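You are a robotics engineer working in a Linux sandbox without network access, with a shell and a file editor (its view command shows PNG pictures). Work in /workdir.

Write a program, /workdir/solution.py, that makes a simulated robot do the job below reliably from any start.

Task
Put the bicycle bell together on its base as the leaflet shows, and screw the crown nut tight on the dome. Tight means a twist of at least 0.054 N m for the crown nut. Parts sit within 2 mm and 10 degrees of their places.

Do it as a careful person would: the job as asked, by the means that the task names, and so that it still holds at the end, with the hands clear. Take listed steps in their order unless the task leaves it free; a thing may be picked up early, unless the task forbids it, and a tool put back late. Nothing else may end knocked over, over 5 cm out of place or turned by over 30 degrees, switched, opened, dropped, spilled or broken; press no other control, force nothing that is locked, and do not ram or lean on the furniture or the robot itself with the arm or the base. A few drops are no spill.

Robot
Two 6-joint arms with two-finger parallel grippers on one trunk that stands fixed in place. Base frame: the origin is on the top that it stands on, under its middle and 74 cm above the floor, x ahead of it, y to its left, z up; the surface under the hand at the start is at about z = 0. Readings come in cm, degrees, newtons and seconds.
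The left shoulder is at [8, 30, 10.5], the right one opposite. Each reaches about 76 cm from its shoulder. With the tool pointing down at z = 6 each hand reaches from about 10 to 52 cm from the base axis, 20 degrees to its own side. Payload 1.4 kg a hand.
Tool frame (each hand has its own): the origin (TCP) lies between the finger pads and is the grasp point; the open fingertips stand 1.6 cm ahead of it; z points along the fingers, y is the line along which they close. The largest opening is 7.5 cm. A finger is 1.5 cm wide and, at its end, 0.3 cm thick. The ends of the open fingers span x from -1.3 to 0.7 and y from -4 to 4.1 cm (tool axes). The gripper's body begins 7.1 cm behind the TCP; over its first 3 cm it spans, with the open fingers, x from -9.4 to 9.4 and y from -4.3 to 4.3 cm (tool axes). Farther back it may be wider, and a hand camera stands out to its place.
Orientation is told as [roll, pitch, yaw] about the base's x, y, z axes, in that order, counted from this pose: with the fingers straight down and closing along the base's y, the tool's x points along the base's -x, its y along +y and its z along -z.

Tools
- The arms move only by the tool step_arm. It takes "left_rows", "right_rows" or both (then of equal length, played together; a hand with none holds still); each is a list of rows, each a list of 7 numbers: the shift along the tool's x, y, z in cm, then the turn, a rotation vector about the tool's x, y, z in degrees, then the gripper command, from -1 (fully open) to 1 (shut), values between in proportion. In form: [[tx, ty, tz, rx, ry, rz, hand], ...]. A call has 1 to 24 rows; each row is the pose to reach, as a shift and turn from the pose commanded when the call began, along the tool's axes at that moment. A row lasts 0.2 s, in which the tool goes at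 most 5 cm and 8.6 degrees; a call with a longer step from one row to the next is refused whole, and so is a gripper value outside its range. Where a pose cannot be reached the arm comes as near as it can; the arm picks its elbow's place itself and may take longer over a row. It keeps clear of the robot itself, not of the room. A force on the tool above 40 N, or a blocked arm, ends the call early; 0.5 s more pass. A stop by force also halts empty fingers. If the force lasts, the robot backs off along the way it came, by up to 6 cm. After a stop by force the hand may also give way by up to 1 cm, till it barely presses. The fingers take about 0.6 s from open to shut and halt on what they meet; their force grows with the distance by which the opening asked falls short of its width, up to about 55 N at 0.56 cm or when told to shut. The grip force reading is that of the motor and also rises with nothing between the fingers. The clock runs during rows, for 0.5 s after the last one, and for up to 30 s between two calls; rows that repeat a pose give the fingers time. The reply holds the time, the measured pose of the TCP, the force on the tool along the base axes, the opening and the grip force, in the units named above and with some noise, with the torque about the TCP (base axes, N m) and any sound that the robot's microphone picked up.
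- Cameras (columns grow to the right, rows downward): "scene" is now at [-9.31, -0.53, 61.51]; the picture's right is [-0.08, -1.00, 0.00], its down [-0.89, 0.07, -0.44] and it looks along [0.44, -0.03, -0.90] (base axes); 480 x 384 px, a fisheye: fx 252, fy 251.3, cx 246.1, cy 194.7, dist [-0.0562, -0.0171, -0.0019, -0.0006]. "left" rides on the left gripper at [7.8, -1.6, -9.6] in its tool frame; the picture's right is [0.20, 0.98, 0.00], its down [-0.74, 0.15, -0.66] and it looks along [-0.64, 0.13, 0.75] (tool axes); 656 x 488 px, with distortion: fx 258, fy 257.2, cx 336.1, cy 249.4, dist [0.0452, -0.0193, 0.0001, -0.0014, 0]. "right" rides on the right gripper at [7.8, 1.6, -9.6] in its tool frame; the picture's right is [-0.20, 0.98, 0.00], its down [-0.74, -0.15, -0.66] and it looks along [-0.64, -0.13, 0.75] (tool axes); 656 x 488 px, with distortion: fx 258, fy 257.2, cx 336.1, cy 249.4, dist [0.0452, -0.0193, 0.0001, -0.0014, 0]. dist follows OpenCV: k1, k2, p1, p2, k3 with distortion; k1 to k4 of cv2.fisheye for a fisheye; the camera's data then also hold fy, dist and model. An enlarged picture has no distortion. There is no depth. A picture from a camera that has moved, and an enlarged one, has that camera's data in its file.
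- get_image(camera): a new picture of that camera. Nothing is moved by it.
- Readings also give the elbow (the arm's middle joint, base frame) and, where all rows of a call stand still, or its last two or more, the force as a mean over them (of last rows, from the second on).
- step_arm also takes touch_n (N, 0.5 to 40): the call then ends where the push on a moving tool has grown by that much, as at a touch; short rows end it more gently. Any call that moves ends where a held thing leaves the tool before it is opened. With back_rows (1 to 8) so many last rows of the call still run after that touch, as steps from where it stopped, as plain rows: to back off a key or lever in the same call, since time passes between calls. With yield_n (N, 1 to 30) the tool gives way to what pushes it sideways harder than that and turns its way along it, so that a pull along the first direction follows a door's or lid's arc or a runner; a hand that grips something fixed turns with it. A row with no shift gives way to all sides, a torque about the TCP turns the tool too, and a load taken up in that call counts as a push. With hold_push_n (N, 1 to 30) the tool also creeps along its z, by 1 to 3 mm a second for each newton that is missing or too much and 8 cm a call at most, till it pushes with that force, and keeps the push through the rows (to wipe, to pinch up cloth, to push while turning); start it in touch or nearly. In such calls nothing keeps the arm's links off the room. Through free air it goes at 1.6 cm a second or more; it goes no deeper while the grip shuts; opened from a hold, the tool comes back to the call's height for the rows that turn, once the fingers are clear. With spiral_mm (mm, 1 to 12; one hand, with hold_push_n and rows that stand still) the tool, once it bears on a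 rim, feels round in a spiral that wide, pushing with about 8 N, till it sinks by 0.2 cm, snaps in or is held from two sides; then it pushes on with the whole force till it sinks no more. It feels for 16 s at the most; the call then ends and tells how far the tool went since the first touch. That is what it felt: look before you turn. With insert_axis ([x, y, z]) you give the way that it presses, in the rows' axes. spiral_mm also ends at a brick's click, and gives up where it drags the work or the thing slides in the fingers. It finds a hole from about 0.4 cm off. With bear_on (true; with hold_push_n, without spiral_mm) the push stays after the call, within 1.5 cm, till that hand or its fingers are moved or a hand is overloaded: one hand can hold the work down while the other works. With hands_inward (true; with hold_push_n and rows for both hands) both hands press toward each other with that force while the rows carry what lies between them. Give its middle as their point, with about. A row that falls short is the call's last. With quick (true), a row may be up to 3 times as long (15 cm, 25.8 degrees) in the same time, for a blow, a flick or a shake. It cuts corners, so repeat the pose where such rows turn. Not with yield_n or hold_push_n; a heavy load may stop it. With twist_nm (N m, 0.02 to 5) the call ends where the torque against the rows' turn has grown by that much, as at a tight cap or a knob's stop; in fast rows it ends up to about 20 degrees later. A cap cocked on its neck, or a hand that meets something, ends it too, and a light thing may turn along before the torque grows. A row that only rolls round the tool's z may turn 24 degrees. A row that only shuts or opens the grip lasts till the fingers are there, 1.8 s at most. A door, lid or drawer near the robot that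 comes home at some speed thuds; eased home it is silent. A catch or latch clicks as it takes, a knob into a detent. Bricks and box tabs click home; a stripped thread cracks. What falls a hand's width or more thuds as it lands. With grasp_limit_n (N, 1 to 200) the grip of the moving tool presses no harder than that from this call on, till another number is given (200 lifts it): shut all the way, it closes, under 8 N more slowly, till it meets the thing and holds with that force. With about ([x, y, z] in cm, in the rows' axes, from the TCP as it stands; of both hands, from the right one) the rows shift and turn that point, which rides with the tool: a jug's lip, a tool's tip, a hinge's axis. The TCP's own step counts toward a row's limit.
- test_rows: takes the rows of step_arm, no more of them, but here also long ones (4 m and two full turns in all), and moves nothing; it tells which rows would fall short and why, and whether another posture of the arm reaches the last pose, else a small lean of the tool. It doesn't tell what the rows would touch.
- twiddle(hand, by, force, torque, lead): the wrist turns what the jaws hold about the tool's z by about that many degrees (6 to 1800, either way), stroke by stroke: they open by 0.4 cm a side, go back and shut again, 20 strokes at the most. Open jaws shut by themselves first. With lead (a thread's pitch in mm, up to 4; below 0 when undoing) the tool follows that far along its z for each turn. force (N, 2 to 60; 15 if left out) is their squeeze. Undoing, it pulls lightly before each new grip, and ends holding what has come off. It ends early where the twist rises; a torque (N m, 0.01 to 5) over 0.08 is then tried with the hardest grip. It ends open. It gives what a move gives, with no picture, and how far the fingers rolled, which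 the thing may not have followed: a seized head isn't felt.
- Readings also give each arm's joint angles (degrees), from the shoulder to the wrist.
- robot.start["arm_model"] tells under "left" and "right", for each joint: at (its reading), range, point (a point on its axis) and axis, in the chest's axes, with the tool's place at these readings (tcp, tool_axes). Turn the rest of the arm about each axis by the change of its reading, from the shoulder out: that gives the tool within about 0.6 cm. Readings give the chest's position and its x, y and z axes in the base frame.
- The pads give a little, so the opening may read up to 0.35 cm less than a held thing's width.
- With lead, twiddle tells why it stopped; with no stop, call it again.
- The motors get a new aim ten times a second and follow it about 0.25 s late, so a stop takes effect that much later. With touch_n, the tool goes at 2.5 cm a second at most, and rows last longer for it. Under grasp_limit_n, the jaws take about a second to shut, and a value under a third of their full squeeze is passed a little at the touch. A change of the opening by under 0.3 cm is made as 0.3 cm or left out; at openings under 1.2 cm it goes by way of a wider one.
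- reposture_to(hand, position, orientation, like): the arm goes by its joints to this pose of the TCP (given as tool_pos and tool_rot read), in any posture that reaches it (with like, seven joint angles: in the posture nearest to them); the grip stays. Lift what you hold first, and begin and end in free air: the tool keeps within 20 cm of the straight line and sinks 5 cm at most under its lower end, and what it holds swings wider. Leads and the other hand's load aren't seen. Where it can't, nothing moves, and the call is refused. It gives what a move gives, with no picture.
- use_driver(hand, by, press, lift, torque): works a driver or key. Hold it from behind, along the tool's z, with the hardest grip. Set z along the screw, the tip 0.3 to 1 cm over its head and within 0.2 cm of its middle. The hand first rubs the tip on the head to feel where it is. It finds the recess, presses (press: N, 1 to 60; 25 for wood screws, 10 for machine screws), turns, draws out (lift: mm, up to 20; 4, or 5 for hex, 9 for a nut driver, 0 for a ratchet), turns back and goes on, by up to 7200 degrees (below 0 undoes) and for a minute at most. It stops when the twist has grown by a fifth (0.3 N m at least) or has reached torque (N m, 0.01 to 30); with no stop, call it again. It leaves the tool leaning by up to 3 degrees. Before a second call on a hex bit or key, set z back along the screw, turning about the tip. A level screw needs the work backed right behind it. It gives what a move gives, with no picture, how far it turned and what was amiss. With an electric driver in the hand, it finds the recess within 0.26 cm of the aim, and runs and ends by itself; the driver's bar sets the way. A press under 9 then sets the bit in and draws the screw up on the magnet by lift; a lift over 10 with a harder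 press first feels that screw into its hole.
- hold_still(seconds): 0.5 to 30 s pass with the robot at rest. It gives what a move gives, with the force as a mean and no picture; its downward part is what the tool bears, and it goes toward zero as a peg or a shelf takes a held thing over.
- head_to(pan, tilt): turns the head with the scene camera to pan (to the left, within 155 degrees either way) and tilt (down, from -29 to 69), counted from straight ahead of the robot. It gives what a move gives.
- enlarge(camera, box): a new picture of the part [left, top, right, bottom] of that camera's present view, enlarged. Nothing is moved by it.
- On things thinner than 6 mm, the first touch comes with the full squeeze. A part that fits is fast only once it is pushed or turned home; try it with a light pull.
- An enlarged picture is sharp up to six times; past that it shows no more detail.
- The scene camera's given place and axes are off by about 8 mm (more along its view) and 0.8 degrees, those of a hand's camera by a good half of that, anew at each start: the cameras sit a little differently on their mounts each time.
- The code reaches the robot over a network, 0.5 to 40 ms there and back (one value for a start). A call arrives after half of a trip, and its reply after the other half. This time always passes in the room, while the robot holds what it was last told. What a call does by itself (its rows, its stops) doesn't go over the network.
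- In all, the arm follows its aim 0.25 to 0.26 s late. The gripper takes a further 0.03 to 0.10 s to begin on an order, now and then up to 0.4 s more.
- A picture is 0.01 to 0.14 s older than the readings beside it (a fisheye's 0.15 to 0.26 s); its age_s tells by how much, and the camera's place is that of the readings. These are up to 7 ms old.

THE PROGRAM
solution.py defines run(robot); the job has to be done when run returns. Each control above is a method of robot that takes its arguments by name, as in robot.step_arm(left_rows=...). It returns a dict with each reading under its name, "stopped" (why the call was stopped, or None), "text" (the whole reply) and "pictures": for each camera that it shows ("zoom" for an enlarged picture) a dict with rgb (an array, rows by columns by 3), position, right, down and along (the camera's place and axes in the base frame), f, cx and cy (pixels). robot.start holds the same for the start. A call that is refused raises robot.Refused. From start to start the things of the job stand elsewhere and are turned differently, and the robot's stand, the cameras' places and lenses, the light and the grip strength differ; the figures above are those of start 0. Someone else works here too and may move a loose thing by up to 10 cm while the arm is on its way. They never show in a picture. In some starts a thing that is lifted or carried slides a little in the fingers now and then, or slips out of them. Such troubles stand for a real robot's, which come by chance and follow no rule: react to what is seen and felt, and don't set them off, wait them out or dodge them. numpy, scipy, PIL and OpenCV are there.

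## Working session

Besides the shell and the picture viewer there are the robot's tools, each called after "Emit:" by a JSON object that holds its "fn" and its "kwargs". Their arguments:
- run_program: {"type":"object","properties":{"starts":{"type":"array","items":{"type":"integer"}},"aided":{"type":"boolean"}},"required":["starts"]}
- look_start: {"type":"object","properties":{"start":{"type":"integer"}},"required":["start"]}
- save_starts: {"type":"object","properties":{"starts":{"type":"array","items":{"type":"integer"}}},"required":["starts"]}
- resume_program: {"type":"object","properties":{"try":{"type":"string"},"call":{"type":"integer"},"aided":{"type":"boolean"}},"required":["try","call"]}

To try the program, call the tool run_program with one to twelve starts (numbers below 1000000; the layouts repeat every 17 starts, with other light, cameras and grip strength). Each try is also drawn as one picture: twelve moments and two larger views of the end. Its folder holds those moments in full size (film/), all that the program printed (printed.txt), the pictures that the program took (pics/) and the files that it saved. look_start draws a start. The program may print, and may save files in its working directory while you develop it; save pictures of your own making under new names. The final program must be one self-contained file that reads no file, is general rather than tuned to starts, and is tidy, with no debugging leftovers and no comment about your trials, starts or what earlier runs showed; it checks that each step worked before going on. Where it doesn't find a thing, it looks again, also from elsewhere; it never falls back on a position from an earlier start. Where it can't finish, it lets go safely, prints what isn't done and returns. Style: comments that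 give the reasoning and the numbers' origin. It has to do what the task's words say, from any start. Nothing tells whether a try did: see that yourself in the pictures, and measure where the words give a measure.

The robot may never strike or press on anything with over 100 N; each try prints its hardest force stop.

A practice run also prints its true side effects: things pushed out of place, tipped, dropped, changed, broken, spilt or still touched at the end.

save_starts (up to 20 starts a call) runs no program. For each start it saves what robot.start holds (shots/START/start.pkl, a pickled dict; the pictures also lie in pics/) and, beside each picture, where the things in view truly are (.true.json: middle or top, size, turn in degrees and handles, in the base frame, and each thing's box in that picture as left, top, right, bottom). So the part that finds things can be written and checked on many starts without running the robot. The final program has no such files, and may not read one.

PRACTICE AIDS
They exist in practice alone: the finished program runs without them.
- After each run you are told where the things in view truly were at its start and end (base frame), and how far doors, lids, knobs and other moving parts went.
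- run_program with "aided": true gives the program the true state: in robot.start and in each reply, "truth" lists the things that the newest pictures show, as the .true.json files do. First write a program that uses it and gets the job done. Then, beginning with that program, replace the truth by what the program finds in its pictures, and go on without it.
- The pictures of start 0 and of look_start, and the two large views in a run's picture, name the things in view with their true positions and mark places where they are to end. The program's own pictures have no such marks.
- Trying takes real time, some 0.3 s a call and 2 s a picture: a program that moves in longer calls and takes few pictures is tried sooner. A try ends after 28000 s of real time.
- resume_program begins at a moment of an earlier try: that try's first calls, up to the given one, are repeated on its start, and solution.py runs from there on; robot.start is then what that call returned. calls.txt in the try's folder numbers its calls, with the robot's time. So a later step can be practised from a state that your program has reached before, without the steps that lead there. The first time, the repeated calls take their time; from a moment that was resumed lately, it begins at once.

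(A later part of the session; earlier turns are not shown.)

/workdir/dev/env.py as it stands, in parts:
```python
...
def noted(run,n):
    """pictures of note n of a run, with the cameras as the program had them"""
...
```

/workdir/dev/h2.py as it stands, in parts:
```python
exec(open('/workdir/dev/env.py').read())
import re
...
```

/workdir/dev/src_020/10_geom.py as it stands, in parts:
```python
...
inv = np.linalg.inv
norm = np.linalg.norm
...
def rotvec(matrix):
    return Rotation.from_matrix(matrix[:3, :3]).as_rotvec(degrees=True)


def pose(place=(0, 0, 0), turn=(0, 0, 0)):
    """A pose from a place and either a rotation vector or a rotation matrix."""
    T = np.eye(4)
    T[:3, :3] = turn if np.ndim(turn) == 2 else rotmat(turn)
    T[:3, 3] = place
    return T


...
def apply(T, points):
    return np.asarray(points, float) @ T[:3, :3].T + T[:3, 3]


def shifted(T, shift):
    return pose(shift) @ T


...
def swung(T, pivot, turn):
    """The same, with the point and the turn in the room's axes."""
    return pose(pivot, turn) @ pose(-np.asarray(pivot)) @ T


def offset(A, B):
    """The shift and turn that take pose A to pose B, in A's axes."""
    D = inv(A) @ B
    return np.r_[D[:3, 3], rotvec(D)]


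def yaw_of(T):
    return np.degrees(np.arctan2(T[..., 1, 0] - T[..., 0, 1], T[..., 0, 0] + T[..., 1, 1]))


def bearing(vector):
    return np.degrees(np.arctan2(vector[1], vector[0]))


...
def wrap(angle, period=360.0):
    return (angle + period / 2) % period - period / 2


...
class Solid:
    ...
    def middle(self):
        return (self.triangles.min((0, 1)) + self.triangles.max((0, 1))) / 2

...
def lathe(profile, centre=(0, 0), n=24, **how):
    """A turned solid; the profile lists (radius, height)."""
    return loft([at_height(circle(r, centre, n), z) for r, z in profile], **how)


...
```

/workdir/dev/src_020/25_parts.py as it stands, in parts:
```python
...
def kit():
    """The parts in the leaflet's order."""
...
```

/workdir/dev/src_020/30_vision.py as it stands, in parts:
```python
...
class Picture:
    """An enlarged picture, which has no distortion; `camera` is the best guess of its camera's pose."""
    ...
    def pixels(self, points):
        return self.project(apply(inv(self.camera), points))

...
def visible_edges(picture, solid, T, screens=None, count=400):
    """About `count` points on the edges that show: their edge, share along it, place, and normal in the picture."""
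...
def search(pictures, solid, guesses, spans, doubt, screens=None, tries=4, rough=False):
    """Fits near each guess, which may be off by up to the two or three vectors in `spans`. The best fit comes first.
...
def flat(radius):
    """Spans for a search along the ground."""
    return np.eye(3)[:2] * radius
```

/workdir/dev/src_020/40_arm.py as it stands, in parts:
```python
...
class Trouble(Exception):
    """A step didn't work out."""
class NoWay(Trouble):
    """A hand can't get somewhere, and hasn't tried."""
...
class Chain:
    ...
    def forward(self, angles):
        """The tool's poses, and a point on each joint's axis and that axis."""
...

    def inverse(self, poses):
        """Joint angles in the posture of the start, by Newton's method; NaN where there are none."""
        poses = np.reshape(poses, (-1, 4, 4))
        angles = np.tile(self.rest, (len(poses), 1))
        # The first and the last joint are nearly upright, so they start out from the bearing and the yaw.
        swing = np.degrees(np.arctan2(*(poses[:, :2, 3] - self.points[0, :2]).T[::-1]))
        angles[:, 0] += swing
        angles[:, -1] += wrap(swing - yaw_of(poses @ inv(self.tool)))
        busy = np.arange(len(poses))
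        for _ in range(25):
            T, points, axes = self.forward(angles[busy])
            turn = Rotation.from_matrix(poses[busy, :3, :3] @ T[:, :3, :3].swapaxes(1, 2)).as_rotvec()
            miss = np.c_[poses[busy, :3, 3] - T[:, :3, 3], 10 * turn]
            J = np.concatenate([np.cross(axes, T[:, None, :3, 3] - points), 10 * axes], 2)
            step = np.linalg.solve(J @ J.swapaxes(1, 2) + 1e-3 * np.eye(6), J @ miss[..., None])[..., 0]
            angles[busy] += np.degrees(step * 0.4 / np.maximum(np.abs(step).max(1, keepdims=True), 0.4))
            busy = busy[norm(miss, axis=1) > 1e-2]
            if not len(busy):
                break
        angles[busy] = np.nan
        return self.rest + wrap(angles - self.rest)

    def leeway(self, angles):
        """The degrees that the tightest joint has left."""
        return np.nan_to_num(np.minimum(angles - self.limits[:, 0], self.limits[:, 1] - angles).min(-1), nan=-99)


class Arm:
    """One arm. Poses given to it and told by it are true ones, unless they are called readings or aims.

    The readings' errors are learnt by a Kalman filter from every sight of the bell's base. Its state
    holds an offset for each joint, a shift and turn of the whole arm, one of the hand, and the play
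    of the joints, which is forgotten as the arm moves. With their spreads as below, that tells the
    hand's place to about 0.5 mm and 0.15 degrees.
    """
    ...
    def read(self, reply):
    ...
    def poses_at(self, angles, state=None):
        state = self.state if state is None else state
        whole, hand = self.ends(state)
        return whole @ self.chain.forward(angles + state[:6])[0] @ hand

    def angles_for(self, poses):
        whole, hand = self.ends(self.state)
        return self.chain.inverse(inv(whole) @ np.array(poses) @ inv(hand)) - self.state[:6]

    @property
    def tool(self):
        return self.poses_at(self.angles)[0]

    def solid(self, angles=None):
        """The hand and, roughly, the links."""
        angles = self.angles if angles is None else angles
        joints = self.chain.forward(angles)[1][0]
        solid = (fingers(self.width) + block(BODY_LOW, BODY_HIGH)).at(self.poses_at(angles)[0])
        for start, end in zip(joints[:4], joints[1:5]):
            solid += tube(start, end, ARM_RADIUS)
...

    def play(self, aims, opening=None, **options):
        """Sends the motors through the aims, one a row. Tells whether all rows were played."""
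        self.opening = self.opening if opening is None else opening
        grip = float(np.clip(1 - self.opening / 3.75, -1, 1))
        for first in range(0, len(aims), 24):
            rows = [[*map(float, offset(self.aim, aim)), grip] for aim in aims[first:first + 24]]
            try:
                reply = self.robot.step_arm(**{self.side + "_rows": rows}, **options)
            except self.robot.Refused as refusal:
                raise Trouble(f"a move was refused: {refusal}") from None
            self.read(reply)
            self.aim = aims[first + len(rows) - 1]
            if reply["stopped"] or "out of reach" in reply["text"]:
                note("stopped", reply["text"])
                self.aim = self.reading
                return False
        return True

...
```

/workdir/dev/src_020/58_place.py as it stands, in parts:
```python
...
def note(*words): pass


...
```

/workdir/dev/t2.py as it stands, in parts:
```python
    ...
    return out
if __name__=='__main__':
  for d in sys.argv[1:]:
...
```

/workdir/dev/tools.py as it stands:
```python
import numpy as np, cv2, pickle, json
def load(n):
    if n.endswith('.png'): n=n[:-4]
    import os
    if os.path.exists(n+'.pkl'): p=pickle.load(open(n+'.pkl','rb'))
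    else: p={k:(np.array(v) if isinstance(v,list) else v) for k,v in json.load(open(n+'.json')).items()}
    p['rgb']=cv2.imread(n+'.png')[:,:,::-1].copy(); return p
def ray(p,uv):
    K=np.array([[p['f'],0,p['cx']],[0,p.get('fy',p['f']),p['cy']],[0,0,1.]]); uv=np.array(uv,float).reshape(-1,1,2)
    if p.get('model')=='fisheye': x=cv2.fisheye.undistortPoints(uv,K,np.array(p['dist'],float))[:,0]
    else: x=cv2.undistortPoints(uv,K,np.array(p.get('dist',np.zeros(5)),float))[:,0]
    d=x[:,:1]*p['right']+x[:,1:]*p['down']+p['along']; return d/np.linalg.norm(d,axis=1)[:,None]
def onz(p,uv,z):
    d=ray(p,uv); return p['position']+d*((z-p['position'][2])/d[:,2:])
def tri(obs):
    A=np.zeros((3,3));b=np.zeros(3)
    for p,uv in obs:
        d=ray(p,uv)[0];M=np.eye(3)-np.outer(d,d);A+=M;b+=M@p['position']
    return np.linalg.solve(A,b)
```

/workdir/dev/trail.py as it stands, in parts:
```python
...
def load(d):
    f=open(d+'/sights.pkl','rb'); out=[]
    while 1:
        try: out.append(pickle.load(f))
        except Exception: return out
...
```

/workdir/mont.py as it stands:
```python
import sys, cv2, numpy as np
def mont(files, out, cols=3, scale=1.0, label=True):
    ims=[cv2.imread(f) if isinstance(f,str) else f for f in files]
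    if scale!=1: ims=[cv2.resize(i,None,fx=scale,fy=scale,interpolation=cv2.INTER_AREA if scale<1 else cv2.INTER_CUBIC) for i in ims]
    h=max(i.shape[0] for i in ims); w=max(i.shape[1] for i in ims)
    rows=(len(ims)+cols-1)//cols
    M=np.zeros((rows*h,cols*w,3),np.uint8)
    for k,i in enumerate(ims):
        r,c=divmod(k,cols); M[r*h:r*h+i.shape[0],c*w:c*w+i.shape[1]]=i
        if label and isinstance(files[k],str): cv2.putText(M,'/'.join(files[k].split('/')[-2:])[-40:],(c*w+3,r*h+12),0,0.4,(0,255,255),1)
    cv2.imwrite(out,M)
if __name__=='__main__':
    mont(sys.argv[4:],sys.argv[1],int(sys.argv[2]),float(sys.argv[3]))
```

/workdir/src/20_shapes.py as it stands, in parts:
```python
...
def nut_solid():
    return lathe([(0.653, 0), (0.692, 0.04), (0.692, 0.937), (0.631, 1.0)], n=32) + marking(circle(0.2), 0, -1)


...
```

```bash
cd /workdir && python3 - <<'E'
def sub(f,a,b,n=1):
    s=open(f).read(); assert s.count(a)>=1,(f,a); assert n==0 or s.count(a)==n,(f,a,s.count(a)); open(f,'w').write(s.replace(a,b))
sub('src/20_shapes.py',"lathe([(0.653, 0), (0.692, 0.04), (0.692, 0.937), (0.631, 1.0)], n=32)","lathe([(0.649, 0), (0.688, 0.04), (0.688, 0.937), (0.627, 1.0)], n=32)")
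f='src/40_arm.py'
sub(f,'''    def inverse(self, poses):
        """Joint angles in the posture of the start, by Newton's method; NaN where there are none."""
        poses = np.reshape(poses, (-1, 4, 4))
        angles = np.tile(self.rest, (len(poses), 1))
        # The first and the last joint are nearly upright, so they start out from the bearing and the yaw.
        swing = np.degrees(np.arctan2(*(poses[:, :2, 3] - self.points[0, :2]).T[::-1]))
        angles[:, 0] += swing
        angles[:, -1] += wrap(swing - yaw_of(poses @ inv(self.tool)))
        busy = np.arange(len(poses))
''','''    def guess(self, poses):
        """The first and the last joint are nearly upright, so they follow the bearing and the yaw."""
        angles = np.tile(self.rest, (len(poses), 1))
        swing = np.degrees(np.arctan2(*(poses[:, :2, 3] - self.points[0, :2]).T[::-1]))
        angles[:, 0] += swing
        angles[:, -1] += wrap(swing - yaw_of(poses @ inv(self.tool)))
        return angles

    def inverse(self, poses, near=None):
        """Joint angles in the posture of the start, by Newton's method; NaN where there are none."""
        poses = np.reshape(poses, (-1, 4, 4))
        angles, busy = self.guess(poses) if near is None else near.copy(), np.arange(len(poses))
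''')
sub(f,'''    @property
    def tool(self):
''','''    def leeway(self, angles):
        """The degrees that the tightest joint has left: its motor, and its link, which is known 1 degree less well."""
        leeway = self.chain.leeway(angles)
        k = np.nonzero(leeway > 0)[0]
        if len(k):
            links = self.chain.inverse(self.poses_at(angles[k]), angles[k])
            leeway[k] = np.minimum(leeway[k], self.chain.leeway(links) - 1.0)
        return leeway

    @property
    def tool(self):
''')
s=open(f).read(); s=s[:s.index("    def play(self, aims")]+'''    def aim_for(self, T):
        aim = self.chain.forward(self.angles_for(T))[0][0]
        if np.isnan(aim).any():
            raise NoWay(f"the {self.side} hand can't reach {np.round(T[:3, 3], 1)}")
        return aim

    def send(self, control, aims, **options):
        """Hands aims to one of the robot's controls, as rows."""
        grip = float(np.clip(1 - self.opening / 3.75, -1, 1))
        rows = [[*map(float, offset(self.aim, aim)), grip] for aim in aims]
        try:
            return control(**{self.side + "_rows": rows}, **options)
        except self.robot.Refused as refusal:
            raise Trouble(f"a move was refused: {refusal}") from None

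    def shortfall(self, aims):
        """The robot's own word on why the arm wouldn't get through the aims; empty if it would."""
        text = self.send(self.robot.test_rows, aims[::-(len(aims) // 24 + 1)][::-1])["text"]
        note("oracle", text)
        return text if "fall short" in text else ""

    def play(self, aims, opening=None, **options):
        """Sends the motors through the aims, one a row."""
        self.opening = self.opening if opening is None else opening
        for first in range(0, len(aims), 24):
            reply = self.send(self.robot.step_arm, aims[first:first + 24], **options)
            self.read(reply)
            self.aim = aims[first:first + 24][-1]
            if reply["stopped"] or "out of reach" in reply["text"]:
                note("stopped", reply["text"])
                self.aim = self.reading
                raise Trouble(f"the {self.side} hand stopped short ({reply['stopped'] or 'out of reach'})")

    def path(self, corners, pace=3.0):
        """Aims that lead straight, in joint angles, from corner to corner, by about `pace` cm a row at the most."""
        aims, here = [], self.chain.inverse(self.aim)[0]
        for corner in corners:
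            fine = self.chain.forward(np.linspace(here, corner, 9))[0]
            steps = np.array([offset(a, b) for a, b in zip(fine, fine[1:])])
            # A row may go 5 cm and 8.6 degrees; 2 degrees count as 1 cm.
            rows = int(8 * max(norm(steps[:, :3], axis=1).max(), norm(steps[:, 3:], axis=1).max() / 2) / pace) + 1
            aims += list(self.chain.forward(np.linspace(here, corner, rows + 1)[1:])[0])
            here = corner
        return aims + aims[-1:]

    def sweep(self, aims):
        """A move through free air, where the hand comes to rest within 0.2 cm and 0.8 degrees of its aim.

        If it is a little further off, the robot has trimmed the aim; if it is much further, it has met something.
        """
        self.play(aims)
        lag = offset(self.reading, self.aim)
        note("lag", lag)
        if norm(lag[:3]) > 2.0:
            self.aim = self.reading
            raise Trouble(f"the {self.side} hand was held up on its way")
        self.aim = self.reading @ pose(np.clip(lag[:3], -0.2, 0.2), np.clip(lag[3:], -0.8, 0.8))

    def glide(self, aim, pace=2.0):
        """A short move to an aim, straight in the room."""
        way = offset(self.aim, aim)
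        rows = int(max(norm(way[:3]), norm(way[3:]) / 2) / pace) + 1
        self.play([self.aim @ pose(way[:3] * k / rows, way[3:] * k / rows) for k in range(1, rows + 1)] + [aim])

    def nudge(self, shift, turn=(0, 0, 0), pivot=None, pace=2.0):
        """Moves the aim by so much, along and about the room's axes.

        The hand's lag behind its aim is kept, as friction needs it, but no more of it than makes about
        6 N: the arm gives 1 mm for 2 N downward and for 0.7 N sideways.
        """
        tool, lag = self.tool, self.aim[:3, 3] - self.reading[:3, 3]
        shift = shift + np.clip(lag, (-0.6, -0.6, -0.3), (0.6, 0.6, 1.5)) - lag
        pivot = tool[:3, 3] if pivot is None else pivot
        self.glide(self.aim @ inv(tool) @ pose(pivot + shift, turn) @ pose(-pivot) @ tool, pace)

    def settle(self, T, point, tolerance=0.03, pace=2.0):
        """Moves until the tool's `point` is where pose T has it; friction leaves each move about 1 mm off."""
        for attempt in range(6):
            here = apply(self.tool, point)
            miss, turn = apply(T, point) - here, rotvec(T[:3, :3] @ self.tool[:3, :3].T)
            if norm(miss) < tolerance and norm(turn) < 0.6:
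                break
            self.nudge(miss * (1.0 if attempt == 0 else 0.7), turn * (norm(turn) > 0.4), here, pace)

    def open_to(self, opening):
        self.play([self.aim] * 3, min(opening, 7.5))

    def grasp(self, force):
        self.play([self.aim] * 3, 0.0, grasp_limit_n=force)
'''
open(f,'w').write(s)
E
cat dev/x6.py | head -50
```

```text
import pickle
def run(robot):
    rng=np.random.default_rng(1); out=[]; L,R=Arm(robot,'left'),Arm(robot,'right'); shown=0
    def test(arm,poses):
        rows=[[*map(float,offset(arm.aim,T)),-1.0] for T in poses]
        try: return robot.test_rows(**{arm.side+'_rows':rows})
        except robot.Refused as e: return {'text':'REFUSED '+str(e)}
    def line(A,B,n):
        w=offset(A,B); return [A@pose(w[:3]*k/n,w[3:]*k/n) for k in range(1,n+1)]
    R.follow([raised(R,R.angles,22),within_reach(R,hand_pose((26,-30,20)))])
    for p,yaw,pitch in (((30,10,20),-60,-15),((25,5,16),0,0),((38,12,20),-90,-20),((22,8,20),20,-10)):
        q=within_reach(L,hand_pose(p,yaw,pitch)); L.follow([raised(L,L.angles,22),q])
        for k in range(45):
            B=hand_pose(L.reading[:3,3]+rng.uniform((-10,-4,-14),(10,4,4)),rng.uniform(-70,120),rng.uniform(-25,15),rng.uniform(-10,10))
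            A=shifted(B,(0,-23,0)); P=[A]+line(A,B,23)
            r=test(R,P); out.append(('other',L.angles.copy(),np.array(P),r['text']))
            if shown<3: print(list(r.keys()),r['text']); shown+=1
    L.follow([raised(L,L.angles,22),within_reach(L,hand_pose((26,36,16)))])
    for k in range(140):
        c=np.array([(0,0,0),(8,-30,0)][k%2]); b=rng.uniform(-80,20) if k%2==0 else rng.uniform(-70,110)
        d=np.array([np.cos(np.radians(b)),np.sin(np.radians(b)),0]); B=hand_pose(c+3*d+UP*rng.uniform(2,14),rng.uniform(-70,120),rng.uniform(-20,20),rng.uniform(-10,10))
        A=shifted(B,23*d); P=[A]+line(A,B,23)
        r=test(R,P); out.append(('body',L.angles.copy(),np.array(P),r['text']))
    pickle.dump(out,open('sc.pkl','wb'))
```

```bash
cd /workdir && cat > dev/ed.py <<'E'
def sub(f,a,b,n=1):
    f='/workdir/src/'+f; s=open(f).read(); assert s.count(a)>=1,(f,a); assert n==0 or s.count(a)==n,(f,a,s.count(a)); open(f,'w').write(s.replace(a,b))
def between(f,a,b,new):
    """replace from the start of a up to (not including) b; b None: to the end"""
    f='/workdir/src/'+f; s=open(f).read(); assert s.count(a)==1,(f,a,s.count(a)); i=s.index(a); j=len(s) if b is None else s.index(b,i+1); open(f,'w').write(s[:i]+new+s[j:])
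E
python3 - <<'E'
exec(open('/workdir/dev/ed.py').read())
sub('40_arm.py','''        shift = shift + np.clip(lag, (-0.6, -0.6, -0.3), (0.6, 0.6, 1.5)) - lag
        pivot = tool[:3, 3] if pivot is None else pivot
        self.glide(self.aim @ inv(tool) @ pose(pivot + shift, turn) @ pose(-pivot) @ tool, pace)
''','''        goal = shifted(swung(tool, tool[:3, 3] if pivot is None else pivot, turn), shift)
        aim = self.aim_for(goal) @ inv(self.reading) @ self.aim
        self.glide(shifted(aim, np.clip(lag, (-0.6, -0.6, -0.3), (0.6, 0.6, 1.5)) - lag), pace)
''')
sub('40_arm.py','"""Moves the aim by so much, along and about the room\'s axes.','"""Moves the hand by so much, along and about the room\'s axes.')
E
grep -n "lever spring" runs/020_start12[48]/log.txt runs/020_start130/log.txt runs/020_start121/log.txt runs/020_start122/log.txt runs/020_start133/log.txt | grep "inspect" | sed -E 's/ +/ /g; s/runs.020_start//; s/log.txt:[0-9]+://; s/ c[0-9]+//' | cut -c1-120; ls runs/021_start124 | head -30
```

```text
124/#56 t140 inspect lever spring 0.39 t30 sup 0.53 n 372 [ 0.09 -0.32 -0.21 -36.83 -1.51 123.78]
124/#57 t160 inspect lever spring 0.48 t24 sup 0.61 n 316 [ -0.24 0.18 0.07 -15.15 25.39 122.91]
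124/#69 t237 inspect lever spring 0.33 t0 sup 0.51 n 342 [ 0.46 0.03 -0.08 -0. 0. 140.62]
124/#70 t259 inspect lever spring 0.00 t0 sup 0.00 n 0 [16.41 66.27 7.19 0. 0. 0.34]
124/#72 t268 inspect lever spring 0.00 t0 sup 0.00 n 0 [ 0. 0. -0.5 0. 0. 0.34]
124/#74 t271 inspect lever spring 0.03 t0 sup 0.49 n 330 [-2.29 -0.64 0.18 0. 0.01 0.32]
124/#76 t282 inspect lever spring 0.42 t19 sup 1.00 n 28 [-3.3 -1.62 0.29 14.89 14.95 89.4 ]
124/#78 t294 inspect lever spring 0.61 t96 sup 0.73 n 269 [ 3.09 -0.92 1.04 87.89 63.72 79.3 ]
124/#80 t298 inspect lever spring 0.55 t94 sup 0.69 n 343 [-0.42 1.02 -1.72 83.97 64.16 78.35]
124/#84 t318 inspect lever spring 0.72 t24 sup 0.68 n 374 [ -0.77 -0.4 -0. 7.01 28.95 125.93]
124/#87 t341 inspect lever spring 0.38 t87 sup 0.60 n 333 [ 1.47 -0.96 -0.83 -9.95 118.56 125.7 ]
124/#88 t361 inspect lever spring 0.08 t131 sup 0.51 n 341 [ 1.14 0.04 0.74 -2.71 163.9 74.25]
124/#90 t370 inspect lever spring 0.00 t0 sup 0.00 n 0 [ 0. 0. -0.5 0. 0. 0.34]
124/#92 t374 inspect lever spring 0.04 t0 sup 0.40 n 295 [-0.1 -1.3 1.71 -0. 0. 98.4 ]
124/#94 t378 inspect lever spring 0.19 t5 sup 0.44 n 318 [ 3.05 0.56 -1.49 -4.77 -3.77 90.63]
124/#96 t382 inspect lever spring 0.27 t20 sup 0.77 n 29 [-3.66 -0.12 0.12 20.47 -8.79 83.49]
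124/#98 t394 inspect lever spring 0.15 t123 sup 0.62 n 117 [ 1.41 0.01 1.26 98.43 -90.24 -56.66]
124/#100 t406 inspect lever spring 0.02 t103 sup 0.51 n 302 [ 1.67 -4.22 2.08 90.11 71.09 74.18]
124/#103 t429 inspect lever spring 0.81 t21 sup 0.72 n 374 [ 0.36 -0.06 -1.72 5.98 26.05 127.68]
124/#106 t459 inspect lever spring 0.36 t104 sup 0.58 n 366 [ 0.36 0.41 0.16 36.2 122.89 95.84]
124/#108 t479 inspect lever spring 0.45 t0 sup 0.57 n 322 [ -0.44 -0.4 -0.07 0. 0.01 128.46]
124/#112 t515 inspect lever spring 0.29 t100 sup 0.56 n 310 [ 0.06 -0.2 1.65 87.1 -50.4 -16.43]
124/#113 t537 inspect lever spring 0.04 t129 sup 0.44 n 340 [ -0.03 1.04 -0.4 88.35 -102.4 -40.63]
124/#115 t546 inspect lever spring 0.00 t0 sup 0.00 n 0 [ 0. 0. -0.5 0. 0. 0.34]
124/#117 t549 inspect lever spring 0.03 t0 sup 0.50 n 318 [-2.46 -0.64 0.17 -0. -0. 0.12]
124/#118 t553 inspect lever spring 0.06 t17 sup 0.41 n 239 [-1.95 0.59 -1.71 12.2 14.06 89.25]
124/#120 t560 inspect lever spring 0.42 t26 sup 0.85 n 56 [-3.5 -0.24 0.58 20.73 19.42 88.57]
124/#122 t572 inspect lever spring 0.25 t0 sup 0.61 n 32 [ 2.28 -1.62 0.06 0. 0. 82.92]
124/#124 t587 inspect lever spring 0.16 t104 sup 0.52 n 289 [ 2.45 0.6 3.81 79.26 79.99 62.35]
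124/#126 t615 inspect lever spring 0.07 t115 sup 0.70 n 331 [ 0.26 -0.52 1.82 83.78 -91.27 -58.49]
124/#127 t618 inspect lever spring 0.24 t126 sup 0.68 n 326 [ -1.59 -0.13 2.97 75.12 -108.21 -43.1 ]
124/#129 t637 inspect lever spring -0.06 t104 sup 0.24 n 258 [ -0.01 -0.24 0.52 0.51 141.73 110.55]
124/#131 t641 inspect lever spring 0.04 t110 sup 0.54 n 339 [ -1.29 -0.09 0.52 -2.67 -145.62 -102.84]
124/#134 t656 inspect lever spring 0.35 t0 sup 0.52 n 331 [ -0.4 0.04 -1.18 0. -0.01 124.96]
124/#135 t663 inspect lever spring 0.23 t123 sup 0.68 n 340 [ 0.61 -0.22 0.27 99.84 -89.67 -58.08]
124/#138 t679 inspect lever spring 0.50 t133 sup 0.67 n 339 [ -1.21 -1. 1.74 133.39 -2.41 1.34]
124/#143 t705 inspect lever spring 0.44 t0 sup 0.56 n 337 [ -0.03 -0.5 -0.79 0. -0.01 138.62]
124/#145 t725 inspect lever spring 0.35 t22 sup 0.51 n 368 [ -0.85 -0.73 -0.23 -17.42 21.28 128.96]
124/#147 t736 inspect lever spring 0.04 t137 sup 0.62 n 201 [ 2.21 1.87 0.59 103.93 -100.65 -40.48]
124/#149 t739 inspect lever spring 0.01 t15 sup 0.39 n 265 [-0.14 0.56 0.12 14.95 2.4 28.71]
124/#151 t745 inspect lever spring 0.07 t141 sup 0.44 n 308 [ 2.85 -0.13 -1. 105.41 104.49 38.97]
124/#153 t749 inspect lever spring 0.29 t105 sup 0.59 n 220 [ 3.1 1.41 0.28 103.84 -60.69 -79.62]
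124/#155 t761 inspect lever spring 0.11 t126 sup 0.56 n 84 [ 1.36 0.16 1.46 93.37 -101.24 -56.52]
124/#157 t774 inspect lever spring 0.01 t104 sup 0.48 n 210 [ 1.52 -4.11 1.4 79.58 79.49 61.98]
124/#160 t796 inspect lever spring 0.76 t15 sup 0.71 n 370 [ -0.49 -0.42 0.14 2.39 18.14 126.24]
124/#164 t830 inspect lever spring 0.44 t105 sup 0.61 n 363 [ 0.28 0.27 0.43 41.49 131.64 106.16]
124/#165 t849 inspect lever spring 0.03 t131 sup 0.45 n 275 [ 1.78 -0.35 0.33 -13.46 160.06 73.59]
124/#167 t859 inspect lever spring 0.02 t0 sup 0.40 n 331 [-1.9 -0.54 0.61 -0. 0. -0.33]
124/#169 t863 inspect lever spring -0.00 t13 sup 0.35 n 368 [-2.35 -0.68 0.21 12.75 3.96 12.37]
124/#171 t866 inspect lever spring 0.01 t104 sup 0.45 n 249 [-2.11 -0.63 -0.29 79.45 79.61 62.12]
124/#173 t869 inspect lever spring 0.11 t10 sup 1.00 n 27 [-3.36 1.98 0.02 7.82 7.89 90.09]
124/#175 t880 inspect lever spring 0.00 t104 sup 0.66 n 68 [ -0.57 -1.91 -2.67 79.92 -78.97 -61.57]
124/#177 t894 inspect lever spring 0.17 t104 sup 0.54 n 295 [ 2.49 0.42 3.93 79.27 79.97 62.33]
124/#180 t919 inspect lever spring 0.55 t2 sup 0.60 n 371 [ 0.55 0.04 -1.6 0.39 2.17 128.48]
128/#55 t137 inspect lever spring 0.30 t101 sup 0.56 n 333 [ -0.01 -0.47 2.45 73.91 -79.21 -61.92]
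128/#57 t156 inspect lever spring 0.03 t0 sup 0.52 n 244 [-2.33 0.43 -0.06 0. 0.02 -2. ]
128/#59 t169 inspect lever spring -0.21 t104 sup 0.26 n 173 [ 0.25 -0.73 -0.24 41.75 118.93 92.76]
128/#61 t173 inspect lever spring 0.21 t8 sup 0.45 n 272 [ 3.02 0.99 -2.3 -2.47 -8.83 89.23]
128/#63 t176 inspect lever spring 0.04 t104 sup 0.48 n 107 [-3.97 -1.19 0.41 74.55 86.54 67.48]
128/#65 t189 inspect lever spring 0.22 t151 sup 0.54 n 172 [ 0.91 -1.29 1.45 124.14 -96.88 -30.35]
128/#67 t195 inspect lever spring 0.04 t104 sup 1.00 n 35 [-2.51 0.96 0.32 79.63 79.39 61.91]
128/#70 t208 inspect lever spring 0.42 t104 sup 0.62 n 342 [-0.95 -0.2 0.21 79.61 79.37 61.93]
128/#71 t219 inspect lever spring 0.07 t83 sup 0.71 n 338 [ 0.71 2.06 -3.91 69.64 61.02 82.2 ]
128/#74 t230 inspect lever spring 0.09 t129 sup 0.56 n 339 [ 0.05 1.17 -0.06 128.53 1.03 -0.97]
128/#76 t233 inspect lever spring 0.30 t118 sup 0.60 n 341 [ -0.87 1.84 -2.02 117.84 -5.3 2.45]
128/#78 t249 inspect lever spring 0.24 t21 sup 0.46 n 372 [ 0.19 0.03 -0.2 -17.36 -14.11 76.77]
128/#79 t258 inspect lever spring 0.26 t108 sup 0.60 n 331 [ 0.43 -0.1 0.31 80.97 -82.25 -56.22]
128/#81 t273 inspect lever spring 0.29 t120 sup 0.59 n 340 [ -0.7 1.63 -1.45 119.39 6.48 -4.26]
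128/#82 t282 inspect lever spring 0.07 t75 sup 0.69 n 341 [ 1.1 -1.89 -2.3 50.18 62.92 69.25]
128/#84 t300 inspect lever spring 0.01 t17 sup 0.35 n 347 [-0.52 1.35 -1.79 16.58 5.16 31.58]
128/#86 t304 inspect lever spring 0.00 t0 sup 0.00 n 0 [10.39 -9.7 7.19 0. 0. -0.2 ]
128/#89 t328 inspect lever spring -0.00 t0 sup 0.35 n 329 [ 0.98 -0.65 -0.99 -0. 0. 116.8 ]
128/#90 t332 inspect lever spring 0.44 t96 sup 0.65 n 322 [ -0.02 -0.2 0.56 83.53 -66.29 -76. ]
128/#91 t352 inspect lever spring 0.29 t76 sup 0.56 n 324 [ -0.34 -0.08 0.43 -14.58 102.65 130.99]
128/#92 t356 inspect lever spring 0.05 t119 sup 0.52 n 341 [ -1.2 0.11 0.01 119.08 -1.56 0.78]
128/#98 t394 inspect lever spring 0.05 t117 sup 0.46 n 336 [ 0.17 1.45 0.17 89.34 87.8 54.67]
128/#100 t417 inspect lever spring 0.03 t0 sup 0.51 n 301 [-2.33 0.54 0.08 0. 0. -0.83]
128/#102 t427 inspect lever spring -0.01 t0 sup 0.33 n 288 [-0.22 0.49 0.3 -0. -0.01 32.84]
128/#104 t433 inspect lever spring 0.43 t104 sup 0.63 n 234 [ 2.68 1.32 -1.72 79.64 79.31 61.89]
128/#106 t438 inspect lever spring 0.24 t109 sup 0.57 n 217 [ 2.91 1.26 0.9 83.86 -82.43 -60.35]
128/#108 t448 inspect lever spring 0.14 t11 sup 0.45 n 329 [-2.32 0.28 -0.23 9.64 8.09 90.42]
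128/#110 t454 inspect lever spring 0.04 t104 sup 1.00 n 35 [-2.54 0.94 0.25 79.67 79.33 61.87]
128/#113 t466 inspect lever spring 0.58 t0 sup 0.62 n 348 [-0.14 -0.19 -0.42 -0. -0.01 74.87]
128/#118 t486 inspect lever spring 0.13 t104 sup 0.47 n 327 [ 0.18 -0.41 1. 79.35 -79.76 -62.23]
128/#120 t507 inspect lever spring 0.01 t146 sup 0.41 n 231 [ -0.2 -0.12 0.04 133.15 -65.76 -19.95]
128/#122 t511 inspect lever spring 0.03 t26 sup 0.49 n 326 [ -1.44 -1.81 2.85 -19.52 -17.98 -14.47]
128/#124 t515 inspect lever spring 0.76 t94 sup 0.97 n 112 [ -3.04 1.37 0.57 46.37 -85.26 -43.17]
128/#126 t525 inspect lever spring 0.00 t0 sup 0.00 n 0 [-3.69 -4.34 6.3 0. 0. -0.2 ]
128/#128 t534 inspect lever spring 0.04 t107 sup 0.57 n 221 [ 2.78 0.89 0.79 82.35 -81.05 -61.36]
128/#130 t545 inspect lever spring 0.03 t0 sup 0.49 n 130 [ 1.36 -1.34 0.81 0. -0. 97.75]
128/#132 t558 inspect lever spring 0.00 t0 sup 0.00 n 0 [-2.5 0.01 3.6 0. 0. -0.2 ]
128/#135 t579 inspect lever spring 0.56 t18 sup 0.63 n 321 [ -0.1 -0.25 -0.3 -15.29 -11.83 72.29]
128/#139 t601 inspect lever spring 0.25 t143 sup 0.54 n 326 [ 0.52 0.85 -0.42 72.88 -123.24 -3.24]
128/#141 t623 inspect lever spring 0.05 t92 sup 0.54 n 222 [ 0.28 -0.94 1.35 68.12 -65.55 -39.84]
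128/#143 t627 inspect lever spring -0.05 t97 sup 0.34 n 201 [ -0.65 0.2 -0.32 43.8 112.62 102.25]
128/#145 t640 inspect lever spring 0.42 t13 sup 1.00 n 29 [-3.33 -1.75 0.26 9.48 10.89 89.14]
128/#147 t644 inspect lever spring 0.51 t85 sup 0.67 n 232 [ 2.9 -0.13 0.83 67.17 65.04 72.27]
128/#149 t655 inspect lever spring 0.02 t130 sup 0.53 n 341 [ -1.36 0.27 1.28 99.36 -96.24 -46.51]
128/#151 t665 inspect lever spring 0.02 t104 sup 0.54 n 80 [ 1.76 -1.44 0.01 73.07 -88.47 -68.99]
128/#153 t677 inspect lever spring 0.00 t0 sup 0.00 n 0 [-2.5 0.01 3.6 0. 0. -0.2 ]
128/#156 t695 inspect lever spring 0.57 t7 sup 0.63 n 320 [ 0.21 0.52 0.68 -4.73 -6.02 72.42]
130/#56 t131 inspect lever spring 0.69 t22 sup 0.67 n 372 [ 0.25 0.07 -0.37 14.49 -20.08 101.87]
130/#68 t194 inspect lever spring 1.02 t0 sup 0.82 n 370 [ 0.5 0.35 -0.58 0. -0.03 21.04]
130/#77 t253 inspect lever spring 0.85 t1 sup 0.78 n 321 [-0.16 -0.2 0.34 0.11 -1.25 -0.78]
130/#89 t332 inspect lever spring 0.84 t0 sup 0.76 n 349 [-0.36 0.28 -0.29 0.01 0. 41.22]
130/#109 t384 inspect lever spring 0.79 t0 sup 0.75 n 326 [ 0.03 0.02 -0.24 0.01 -0. 7.83]
121/#57 t146 inspect lever spring 0.76 t12 sup 0.71 n 367 [ 0.02 -0.23 -0.14 -4.07 11.95 31.63]
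121/#68 t223 inspect lever spring 0.97 t0 sup 0.81 n 369 [ 0.42 0.51 0.13 0. 0.02 -4.22]
121/#72 t255 inspect lever spring 0.91 t0 sup 0.82 n 329 [ 0.05 -0.18 0.31 -0.05 -0. 173.07]
121/#74 t272 inspect lever spring 0.74 t1 sup 0.73 n 325 [ 1. 0.83 1.05 -1.9 -0.41 171.76]
121/#86 t351 inspect lever spring 0.84 t0 sup 0.75 n 352 [ 0.42 -0.42 0.49 0.02 -0. -7.61]
121/#89 t366 inspect lever spring 0.69 t0 sup 0.68 n 350 [ -0.24 -1.15 0.1 -0. -0. 172.81]
121/#91 t381 inspect lever spring 0.86 t0 sup 0.76 n 368 [ 0.42 0.65 0.58 0.04 -0.01 172.26]
121/#97 t428 inspect lever spring 0.90 t1 sup 0.80 n 328 [ 0.03 0.04 0.33 0.91 -0.54 19.87]
122/#61 t149 inspect lever spring 0.91 t0 sup 0.78 n 340 [ -0.12 0. 0.15 0.02 -0.02 111.52]
122/#67 t170 inspect lever spring 0.46 t94 sup 0.68 n 339 [ 0.14 0.08 -0.58 74.19 -70.66 -69.91]
122/#71 t191 inspect lever spring 0.02 t133 sup 0.53 n 342 [ -0.63 -0.08 0.89 100.25 99.18 43.16]
122/#72 t213 inspect lever spring 0.00 t0 sup 0.00 n 0 [ 8.74 82.29 7.17 0. 0. -0.27]
122/#74 t227 inspect lever spring 0.14 t134 sup 0.66 n 339 [ 1.3 -0.06 -0.31 100.53 -100.58 -42.36]
122/#76 t231 inspect lever spring 0.01 t0 sup 0.39 n 370 [-2.9 0.53 0.93 0. -0. -0.89]
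122/#78 t242 inspect lever spring 0.03 t0 sup 0.48 n 324 [-2.37 -0.58 0.12 0. 0. 0.34]
122/#80 t246 inspect lever spring 0.96 t0 sup 0.79 n 360 [ -0.62 -3.97 0.04 -0.01 0. 100.9 ]
122/#82 t251 inspect lever spring 0.95 t0 sup 0.79 n 360 [ 0. -0.07 0.14 -0. -0. 101.01]
122/#86 t264 inspect lever spring 1.00 t0 sup 0.83 n 338 [ 0.02 0. 0.15 0.02 -0.03 100.98]
122/#90 t283 inspect lever spring 0.90 t0 sup 0.78 n 346 [ 0.01 0.1 0.18 0.03 -0.01 100.96]
133/#50 t133 inspect lever spring 0.74 t0 sup 0.71 n 338 [ 0.04 -0.14 0.31 -0.01 0.02 67.95]
133/#60 t203 inspect lever spring 0.74 t0 sup 0.72 n 341 [ 0.14 -0.05 0.17 0.02 -0. 68.37]
calls.txt
film
film.png
log.txt
pics
printed.txt
solution.py
```

```bash
cd /workdir && cat > dev/h3.py <<'E'
exec(open('/workdir/dev/env.py').read())
sp=kit()[1]
SET=[(124,56),(124,57),(124,84),(124,103),(124,160),(124,180),(128,78),(128,113),(128,135),(128,156),(130,56),(130,68),(121,57),(133,50),(122,61),(124,78),(124,138),(128,70),(122,67),(128,90)]
D={}
for st,n in SET:
    pics,T,T0=noted(f'runs/020_start{st}',n); D[st,n]=(pics[0],T,T0)
pickle.dump({k:(p.rgb.astype(np.uint8),p.f,p.centre,p.camera,p.cast,T,T0) for k,(p,T,T0) in D.items()},open('dev/springs.pkl','wb'))
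out=[]
for (st,n),(p,T,T0) in D.items():
    c=p.pixels(apply(T,sp.middle)).astype(int); r=int(2.1*p.f[0]/norm(T[:3,3]-p.camera[:3,3]))
    im=np.clip((p.rgb/200)**.55*255,0,255).astype(np.uint8)[:,:,::-1]; im=np.pad(im,((400,400),(400,400),(0,0)))[400+c[1]-r:400+c[1]+r,400+c[0]-r:400+c[0]+r]
    im=cv2.resize(im,(380,380),interpolation=cv2.INTER_CUBIC); cv2.putText(im,f'{st} {n} r{r}',(4,16),0,.5,(255,255,0)); out.append(im)
cv2.imwrite('v.png',np.vstack([np.hstack(out[k:k+5]) for k in range(0,20,5)]))
E
python3 dev/h3.py
```

```text
(no output)
```

View /workdir/v.png

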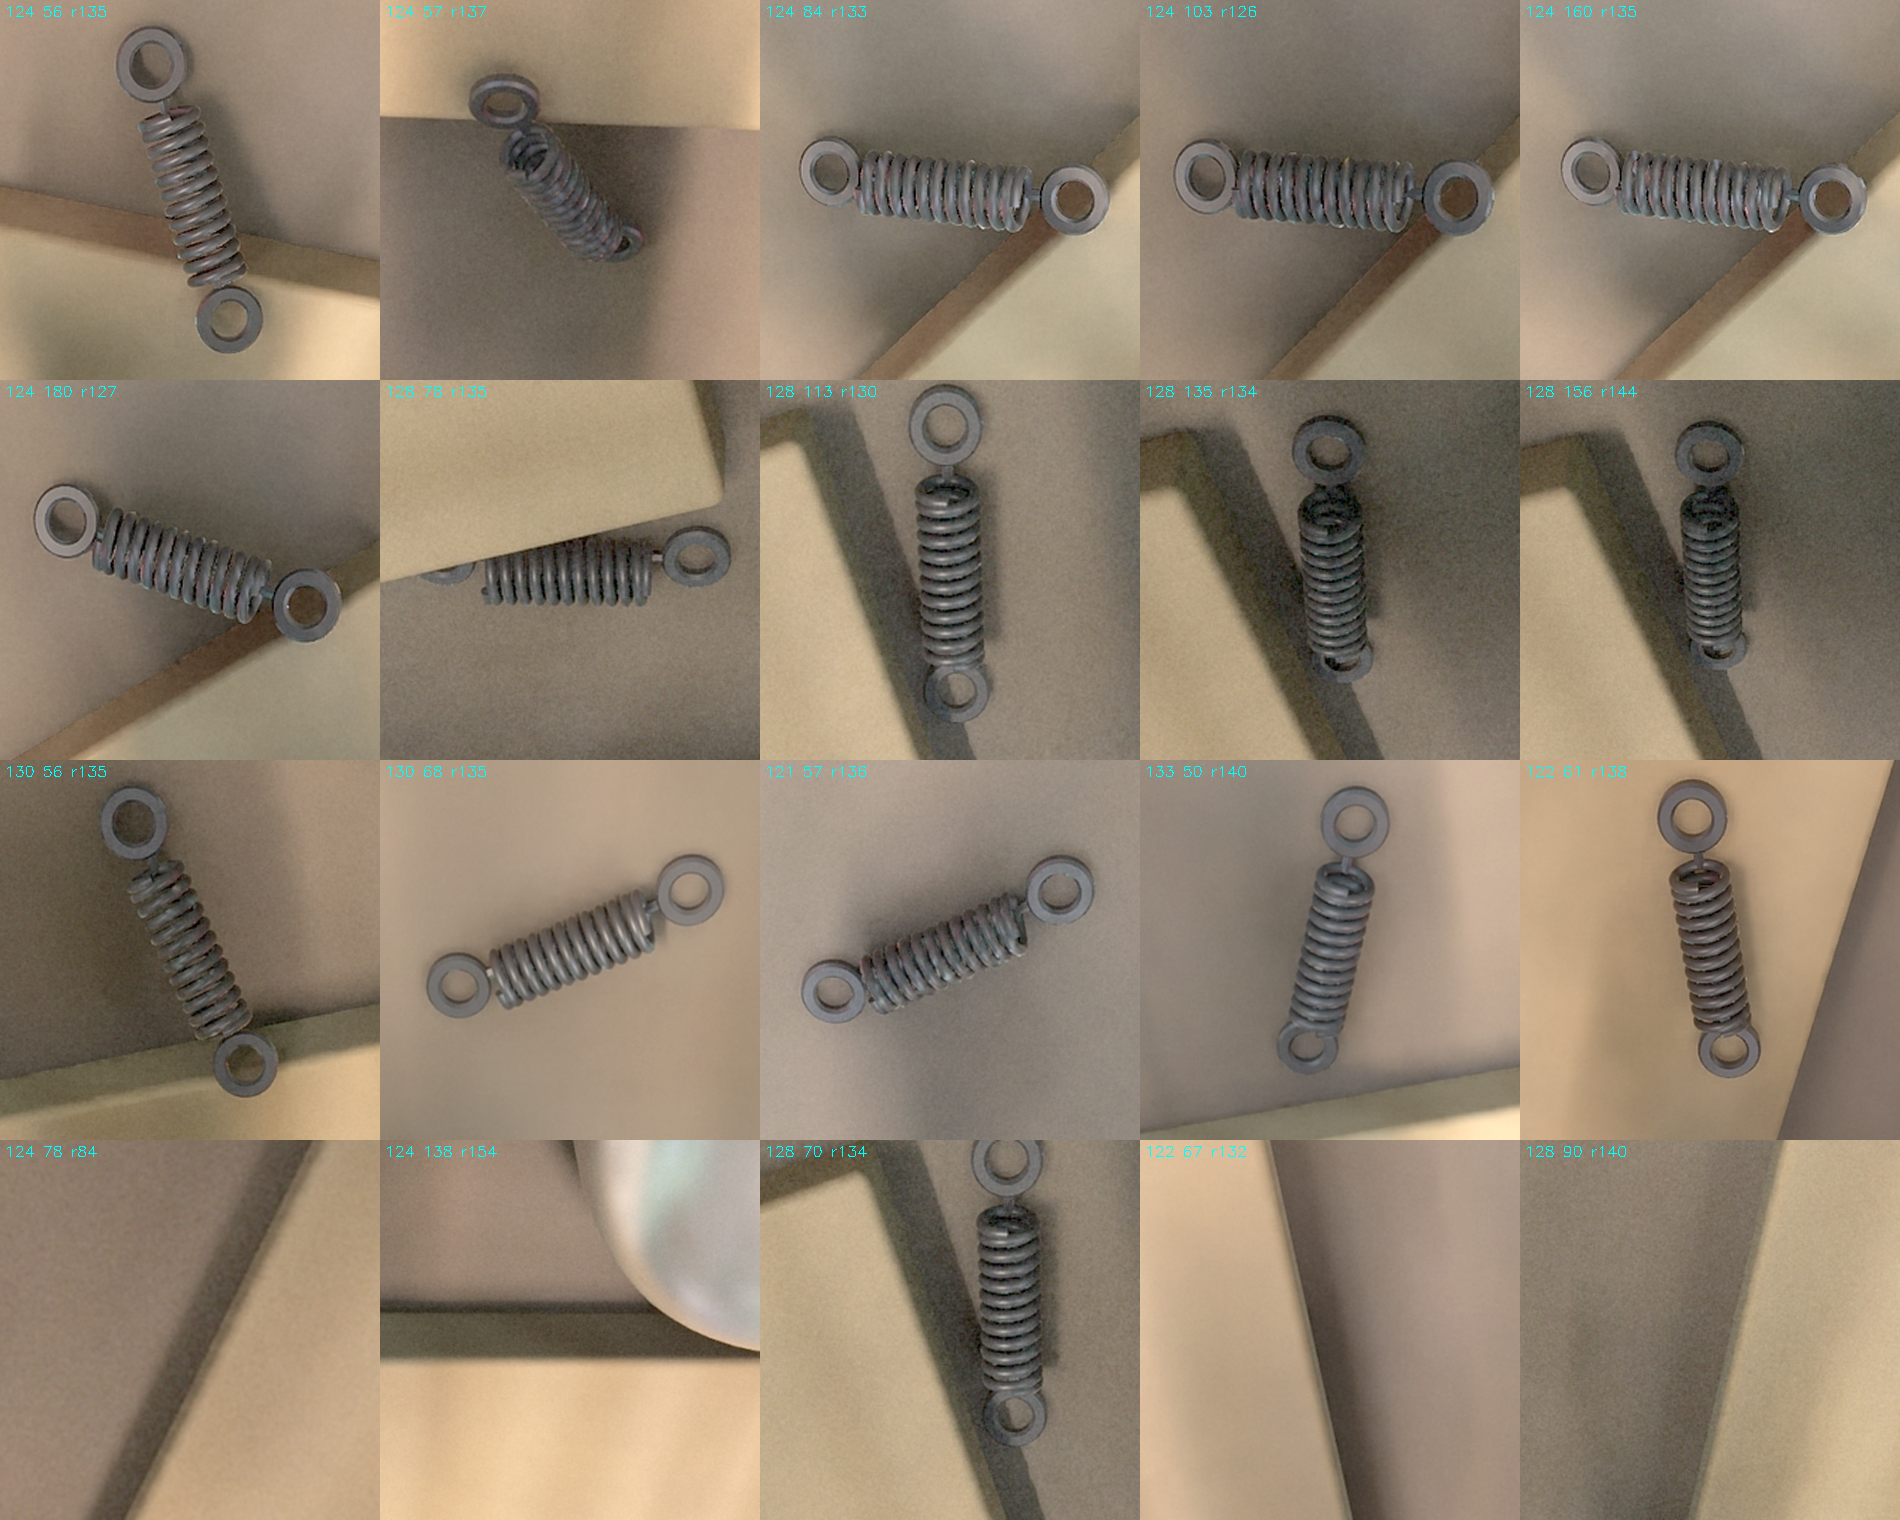

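```bash
cd /workdir && cat > dev/h4.py <<'E'
exec(open('/workdir/dev/env.py').read())
sp=kit()[1]
def springs():
    out={}
    for k,(rgb,f,c,cam,cast,T,T0) in pickle.load(open('/workdir/dev/springs.pkl','rb')).items():
        out[k]=(Picture(dict(rgb=rgb,f=f[0],fy=f[1],cx=c[0],cy=c[1]),cam,cast),T,T0)
    return out
def crop(p,T,solid,label,span=2.1,size=380):
    c=p.pixels(apply(T,solid.middle())); r=int(span*p.f[0]/norm(T[:3,3]-p.camera[:3,3])); c=np.clip(c.astype(int),-100,700)
    im=np.clip((p.rgb/200)**.55*255,0,255).astype(np.uint8)[:,:,::-1]; im=np.pad(im,((500,500),(500,500),(0,0)))[500+c[1]-r:500+c[1]+r,500+c[0]-r:500+c[0]+r]
    im=cv2.resize(im,(size,size),interpolation=cv2.INTER_CUBIC)
    for u in np.round((p.pixels(apply(T,visible_edges(p,solid,T,None,300)[2]))-c+r+.5)*size/2/r-.5).astype(int):
        if (u>=0).all() and (u<size).all(): im[u[1],u[0]]=(0,255,0)
    cv2.putText(im,label,(4,16),0,.5,(255,255,0)); return im
def sheet(out,cols=5):
    out=out+[out[0]*0]*(-len(out)%cols); cv2.imwrite('/workdir/v.png',np.vstack([np.hstack(out[k:k+cols]) for k in range(0,len(out),cols)]))
def rl(T): # roll, lean, yaw
    return Rotation.from_matrix(T[:3,:3]).as_euler('xyz',degrees=True).round(0)
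if __name__=='__main__':
    out=[]; ref={}
    for k,(p,T,T0) in springs().items():
        if k in((124,78),(124,138),(122,67),(128,90),(128,78)): continue
        m=apply(T,sp.middle); yaw=bearing(T[:3,0]); ray=m-p.camera[:3,3]
        G=[pose(m+ray*(z-m[2])/ray[2],Rotation.from_euler('xyz',(r,l,yaw+y),degrees=True).as_matrix())@pose(-sp.middle) for r in(-30,-15,0,15,30) for l in range(-32,33,8) for y in(-8,0,8) for z in(.4,1.)]
        f=search([p],sp.solid,G,flat(.9),(.6,.6,.6,10,10,10),None,tries=25); g=f[0]; ref[k]=g.T
        print(k,'was',rl(T),apply(T,sp.middle),'now',rl(g.T),apply(g.T,sp.middle),round(g.support,2),[ (round(x.support,2),*rl(x.T)[:2].astype(int).tolist()) for x in f[1:4]])
        out.append(crop(p,g.T,sp.solid,f'{k} {g.support:.2f}'))
    pickle.dump(ref,open('dev/springref.pkl','wb')); sheet(out)
E
time python3 dev/h4.py
```

```text
(124, 56) was [-15.  26. 124.] [31.92   5.039  0.287] now [ 14.  27. 124.] [31.87   5.346  0.904] 0.79 [(np.float64(0.78), 14, 27), (np.float64(0.78), 13, 27), (np.float64(0.78), 14, 28)]
(124, 57) was [ 13.  20. 127.] [31.69   5.579  0.742] now [ 10.  23. 119.] [31.846  5.599  0.81 ] 0.64 [(np.float64(0.63), 8, 25), (np.float64(0.62), 8, 23), (np.float64(0.62), 14, 19)]
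(124, 84) was [ 24.   5. 129.] [31.249  5.479  0.293] now [ 17.  10. 131.] [31.347  5.62   0.586] 0.71 [(np.float64(0.7), 16, 18), (np.float64(0.7), 15, 10), (np.float64(0.7), 16, 10)]
(124, 103) was [ 21.   4. 130.] [31.308  5.547  0.365] now [ 17.   9. 132.] [31.373  5.647  0.6  ] 0.73 [(np.float64(0.73), 17, -3), (np.float64(0.72), 17, -3), (np.float64(0.72), 17, 9)]
(124, 160) was [ 14.   5. 128.] [31.279  5.518  0.431] now [ 14.  10. 131.] [31.316  5.59   0.551] 0.74 [(np.float64(0.73), 14, 10), (np.float64(0.72), 17, 14), (np.float64(0.72), 17, 14)]
(124, 180) was [  2.   0. 128.] [31.408  5.549  0.643] now [ 14.  -1. 128.] [31.505  5.68   0.938] 0.7 [(np.float64(0.7), 21, 13), (np.float64(0.69), 20, 1), (np.float64(0.69), 16, -1)]
(128, 113) was [-0. -0. 75.] [38.553  6.678 -0.121] now [-6. -1. 74.] [38.678  7.01   0.739] 0.71 [(np.float64(0.71), -6, -1), (np.float64(0.71), -4, -6), (np.float64(0.7), -4, -1)]
(128, 135) was [-18.  -0.  73.] [38.459  6.608 -0.01 ] now [-1. -3. 73.] [38.798  7.301  0.957] 0.74 [(np.float64(0.72), -1, -2), (np.float64(0.68), -3, -10), (np.float64(0.64), -12, -8)]
(128, 156) was [-7. -2. 73.] [38.805  7.364  1.004] now [ 4. -9. 72.] [38.731  7.218  0.695] 0.67 [(np.float64(0.66), -2, -8), (np.float64(0.66), 2, -2), (np.float64(0.65), 1, -2)]
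(130, 56) was [ -6. -21. 104.] [ 37.217 -14.268   0.586] now [ -5. -20. 104.] [ 37.178 -14.523   1.015] 0.66 [(np.float64(0.65), -4, -20), (np.float64(0.65), -6, -30), (np.float64(0.65), -6, -21)]
(130, 68) was [-0. -0. 21.] [18.476 -3.69   0.404] now [ 0. -1. 21.] [18.473 -3.668  0.453] 0.83 [(np.float64(0.83), 0, -1), (np.float64(0.83), 0, -1), (np.float64(0.83), 0, -1)]
(121, 57) was [-1. 12. 32.] [43.052 15.811  0.171] now [-0.  1. 37.] [42.964 15.941  0.498] 0.72 [(np.float64(0.71), 0, 13), (np.float64(0.71), -2, 2), (np.float64(0.71), -3, 13)]
(133, 50) was [ 0.  0. 68.] [ 36.835 -10.732   0.604] now [ 1.  3. 68.] [ 36.831 -10.799   0.781] 0.81 [(np.float64(0.8), 0, 3), (np.float64(0.8), 1, 3), (np.float64(0.8), 0, 3)]
(122, 61) was [ -0.  -0. 112.] [37.259  0.86   1.353] now [ -1.  -1. 111.] [37.247  0.913  1.466] 0.8 [(np.float64(0.79), 0, -1), (np.float64(0.79), -1, -1), (np.float64(0.79), -1, -1)]
(128, 70) was [104.   0.  90.] [37.972  6.628  0.177] now [ 8. -7. 89.] [37.974  6.963  0.174] 0.49 [(np.float64(0.49), 13, 7), (np.float64(0.48), 0, -16), (np.float64(0.48), 4, -16)]
real	0m20.638s
user	0m20.500s
sys	0m0.116s
```

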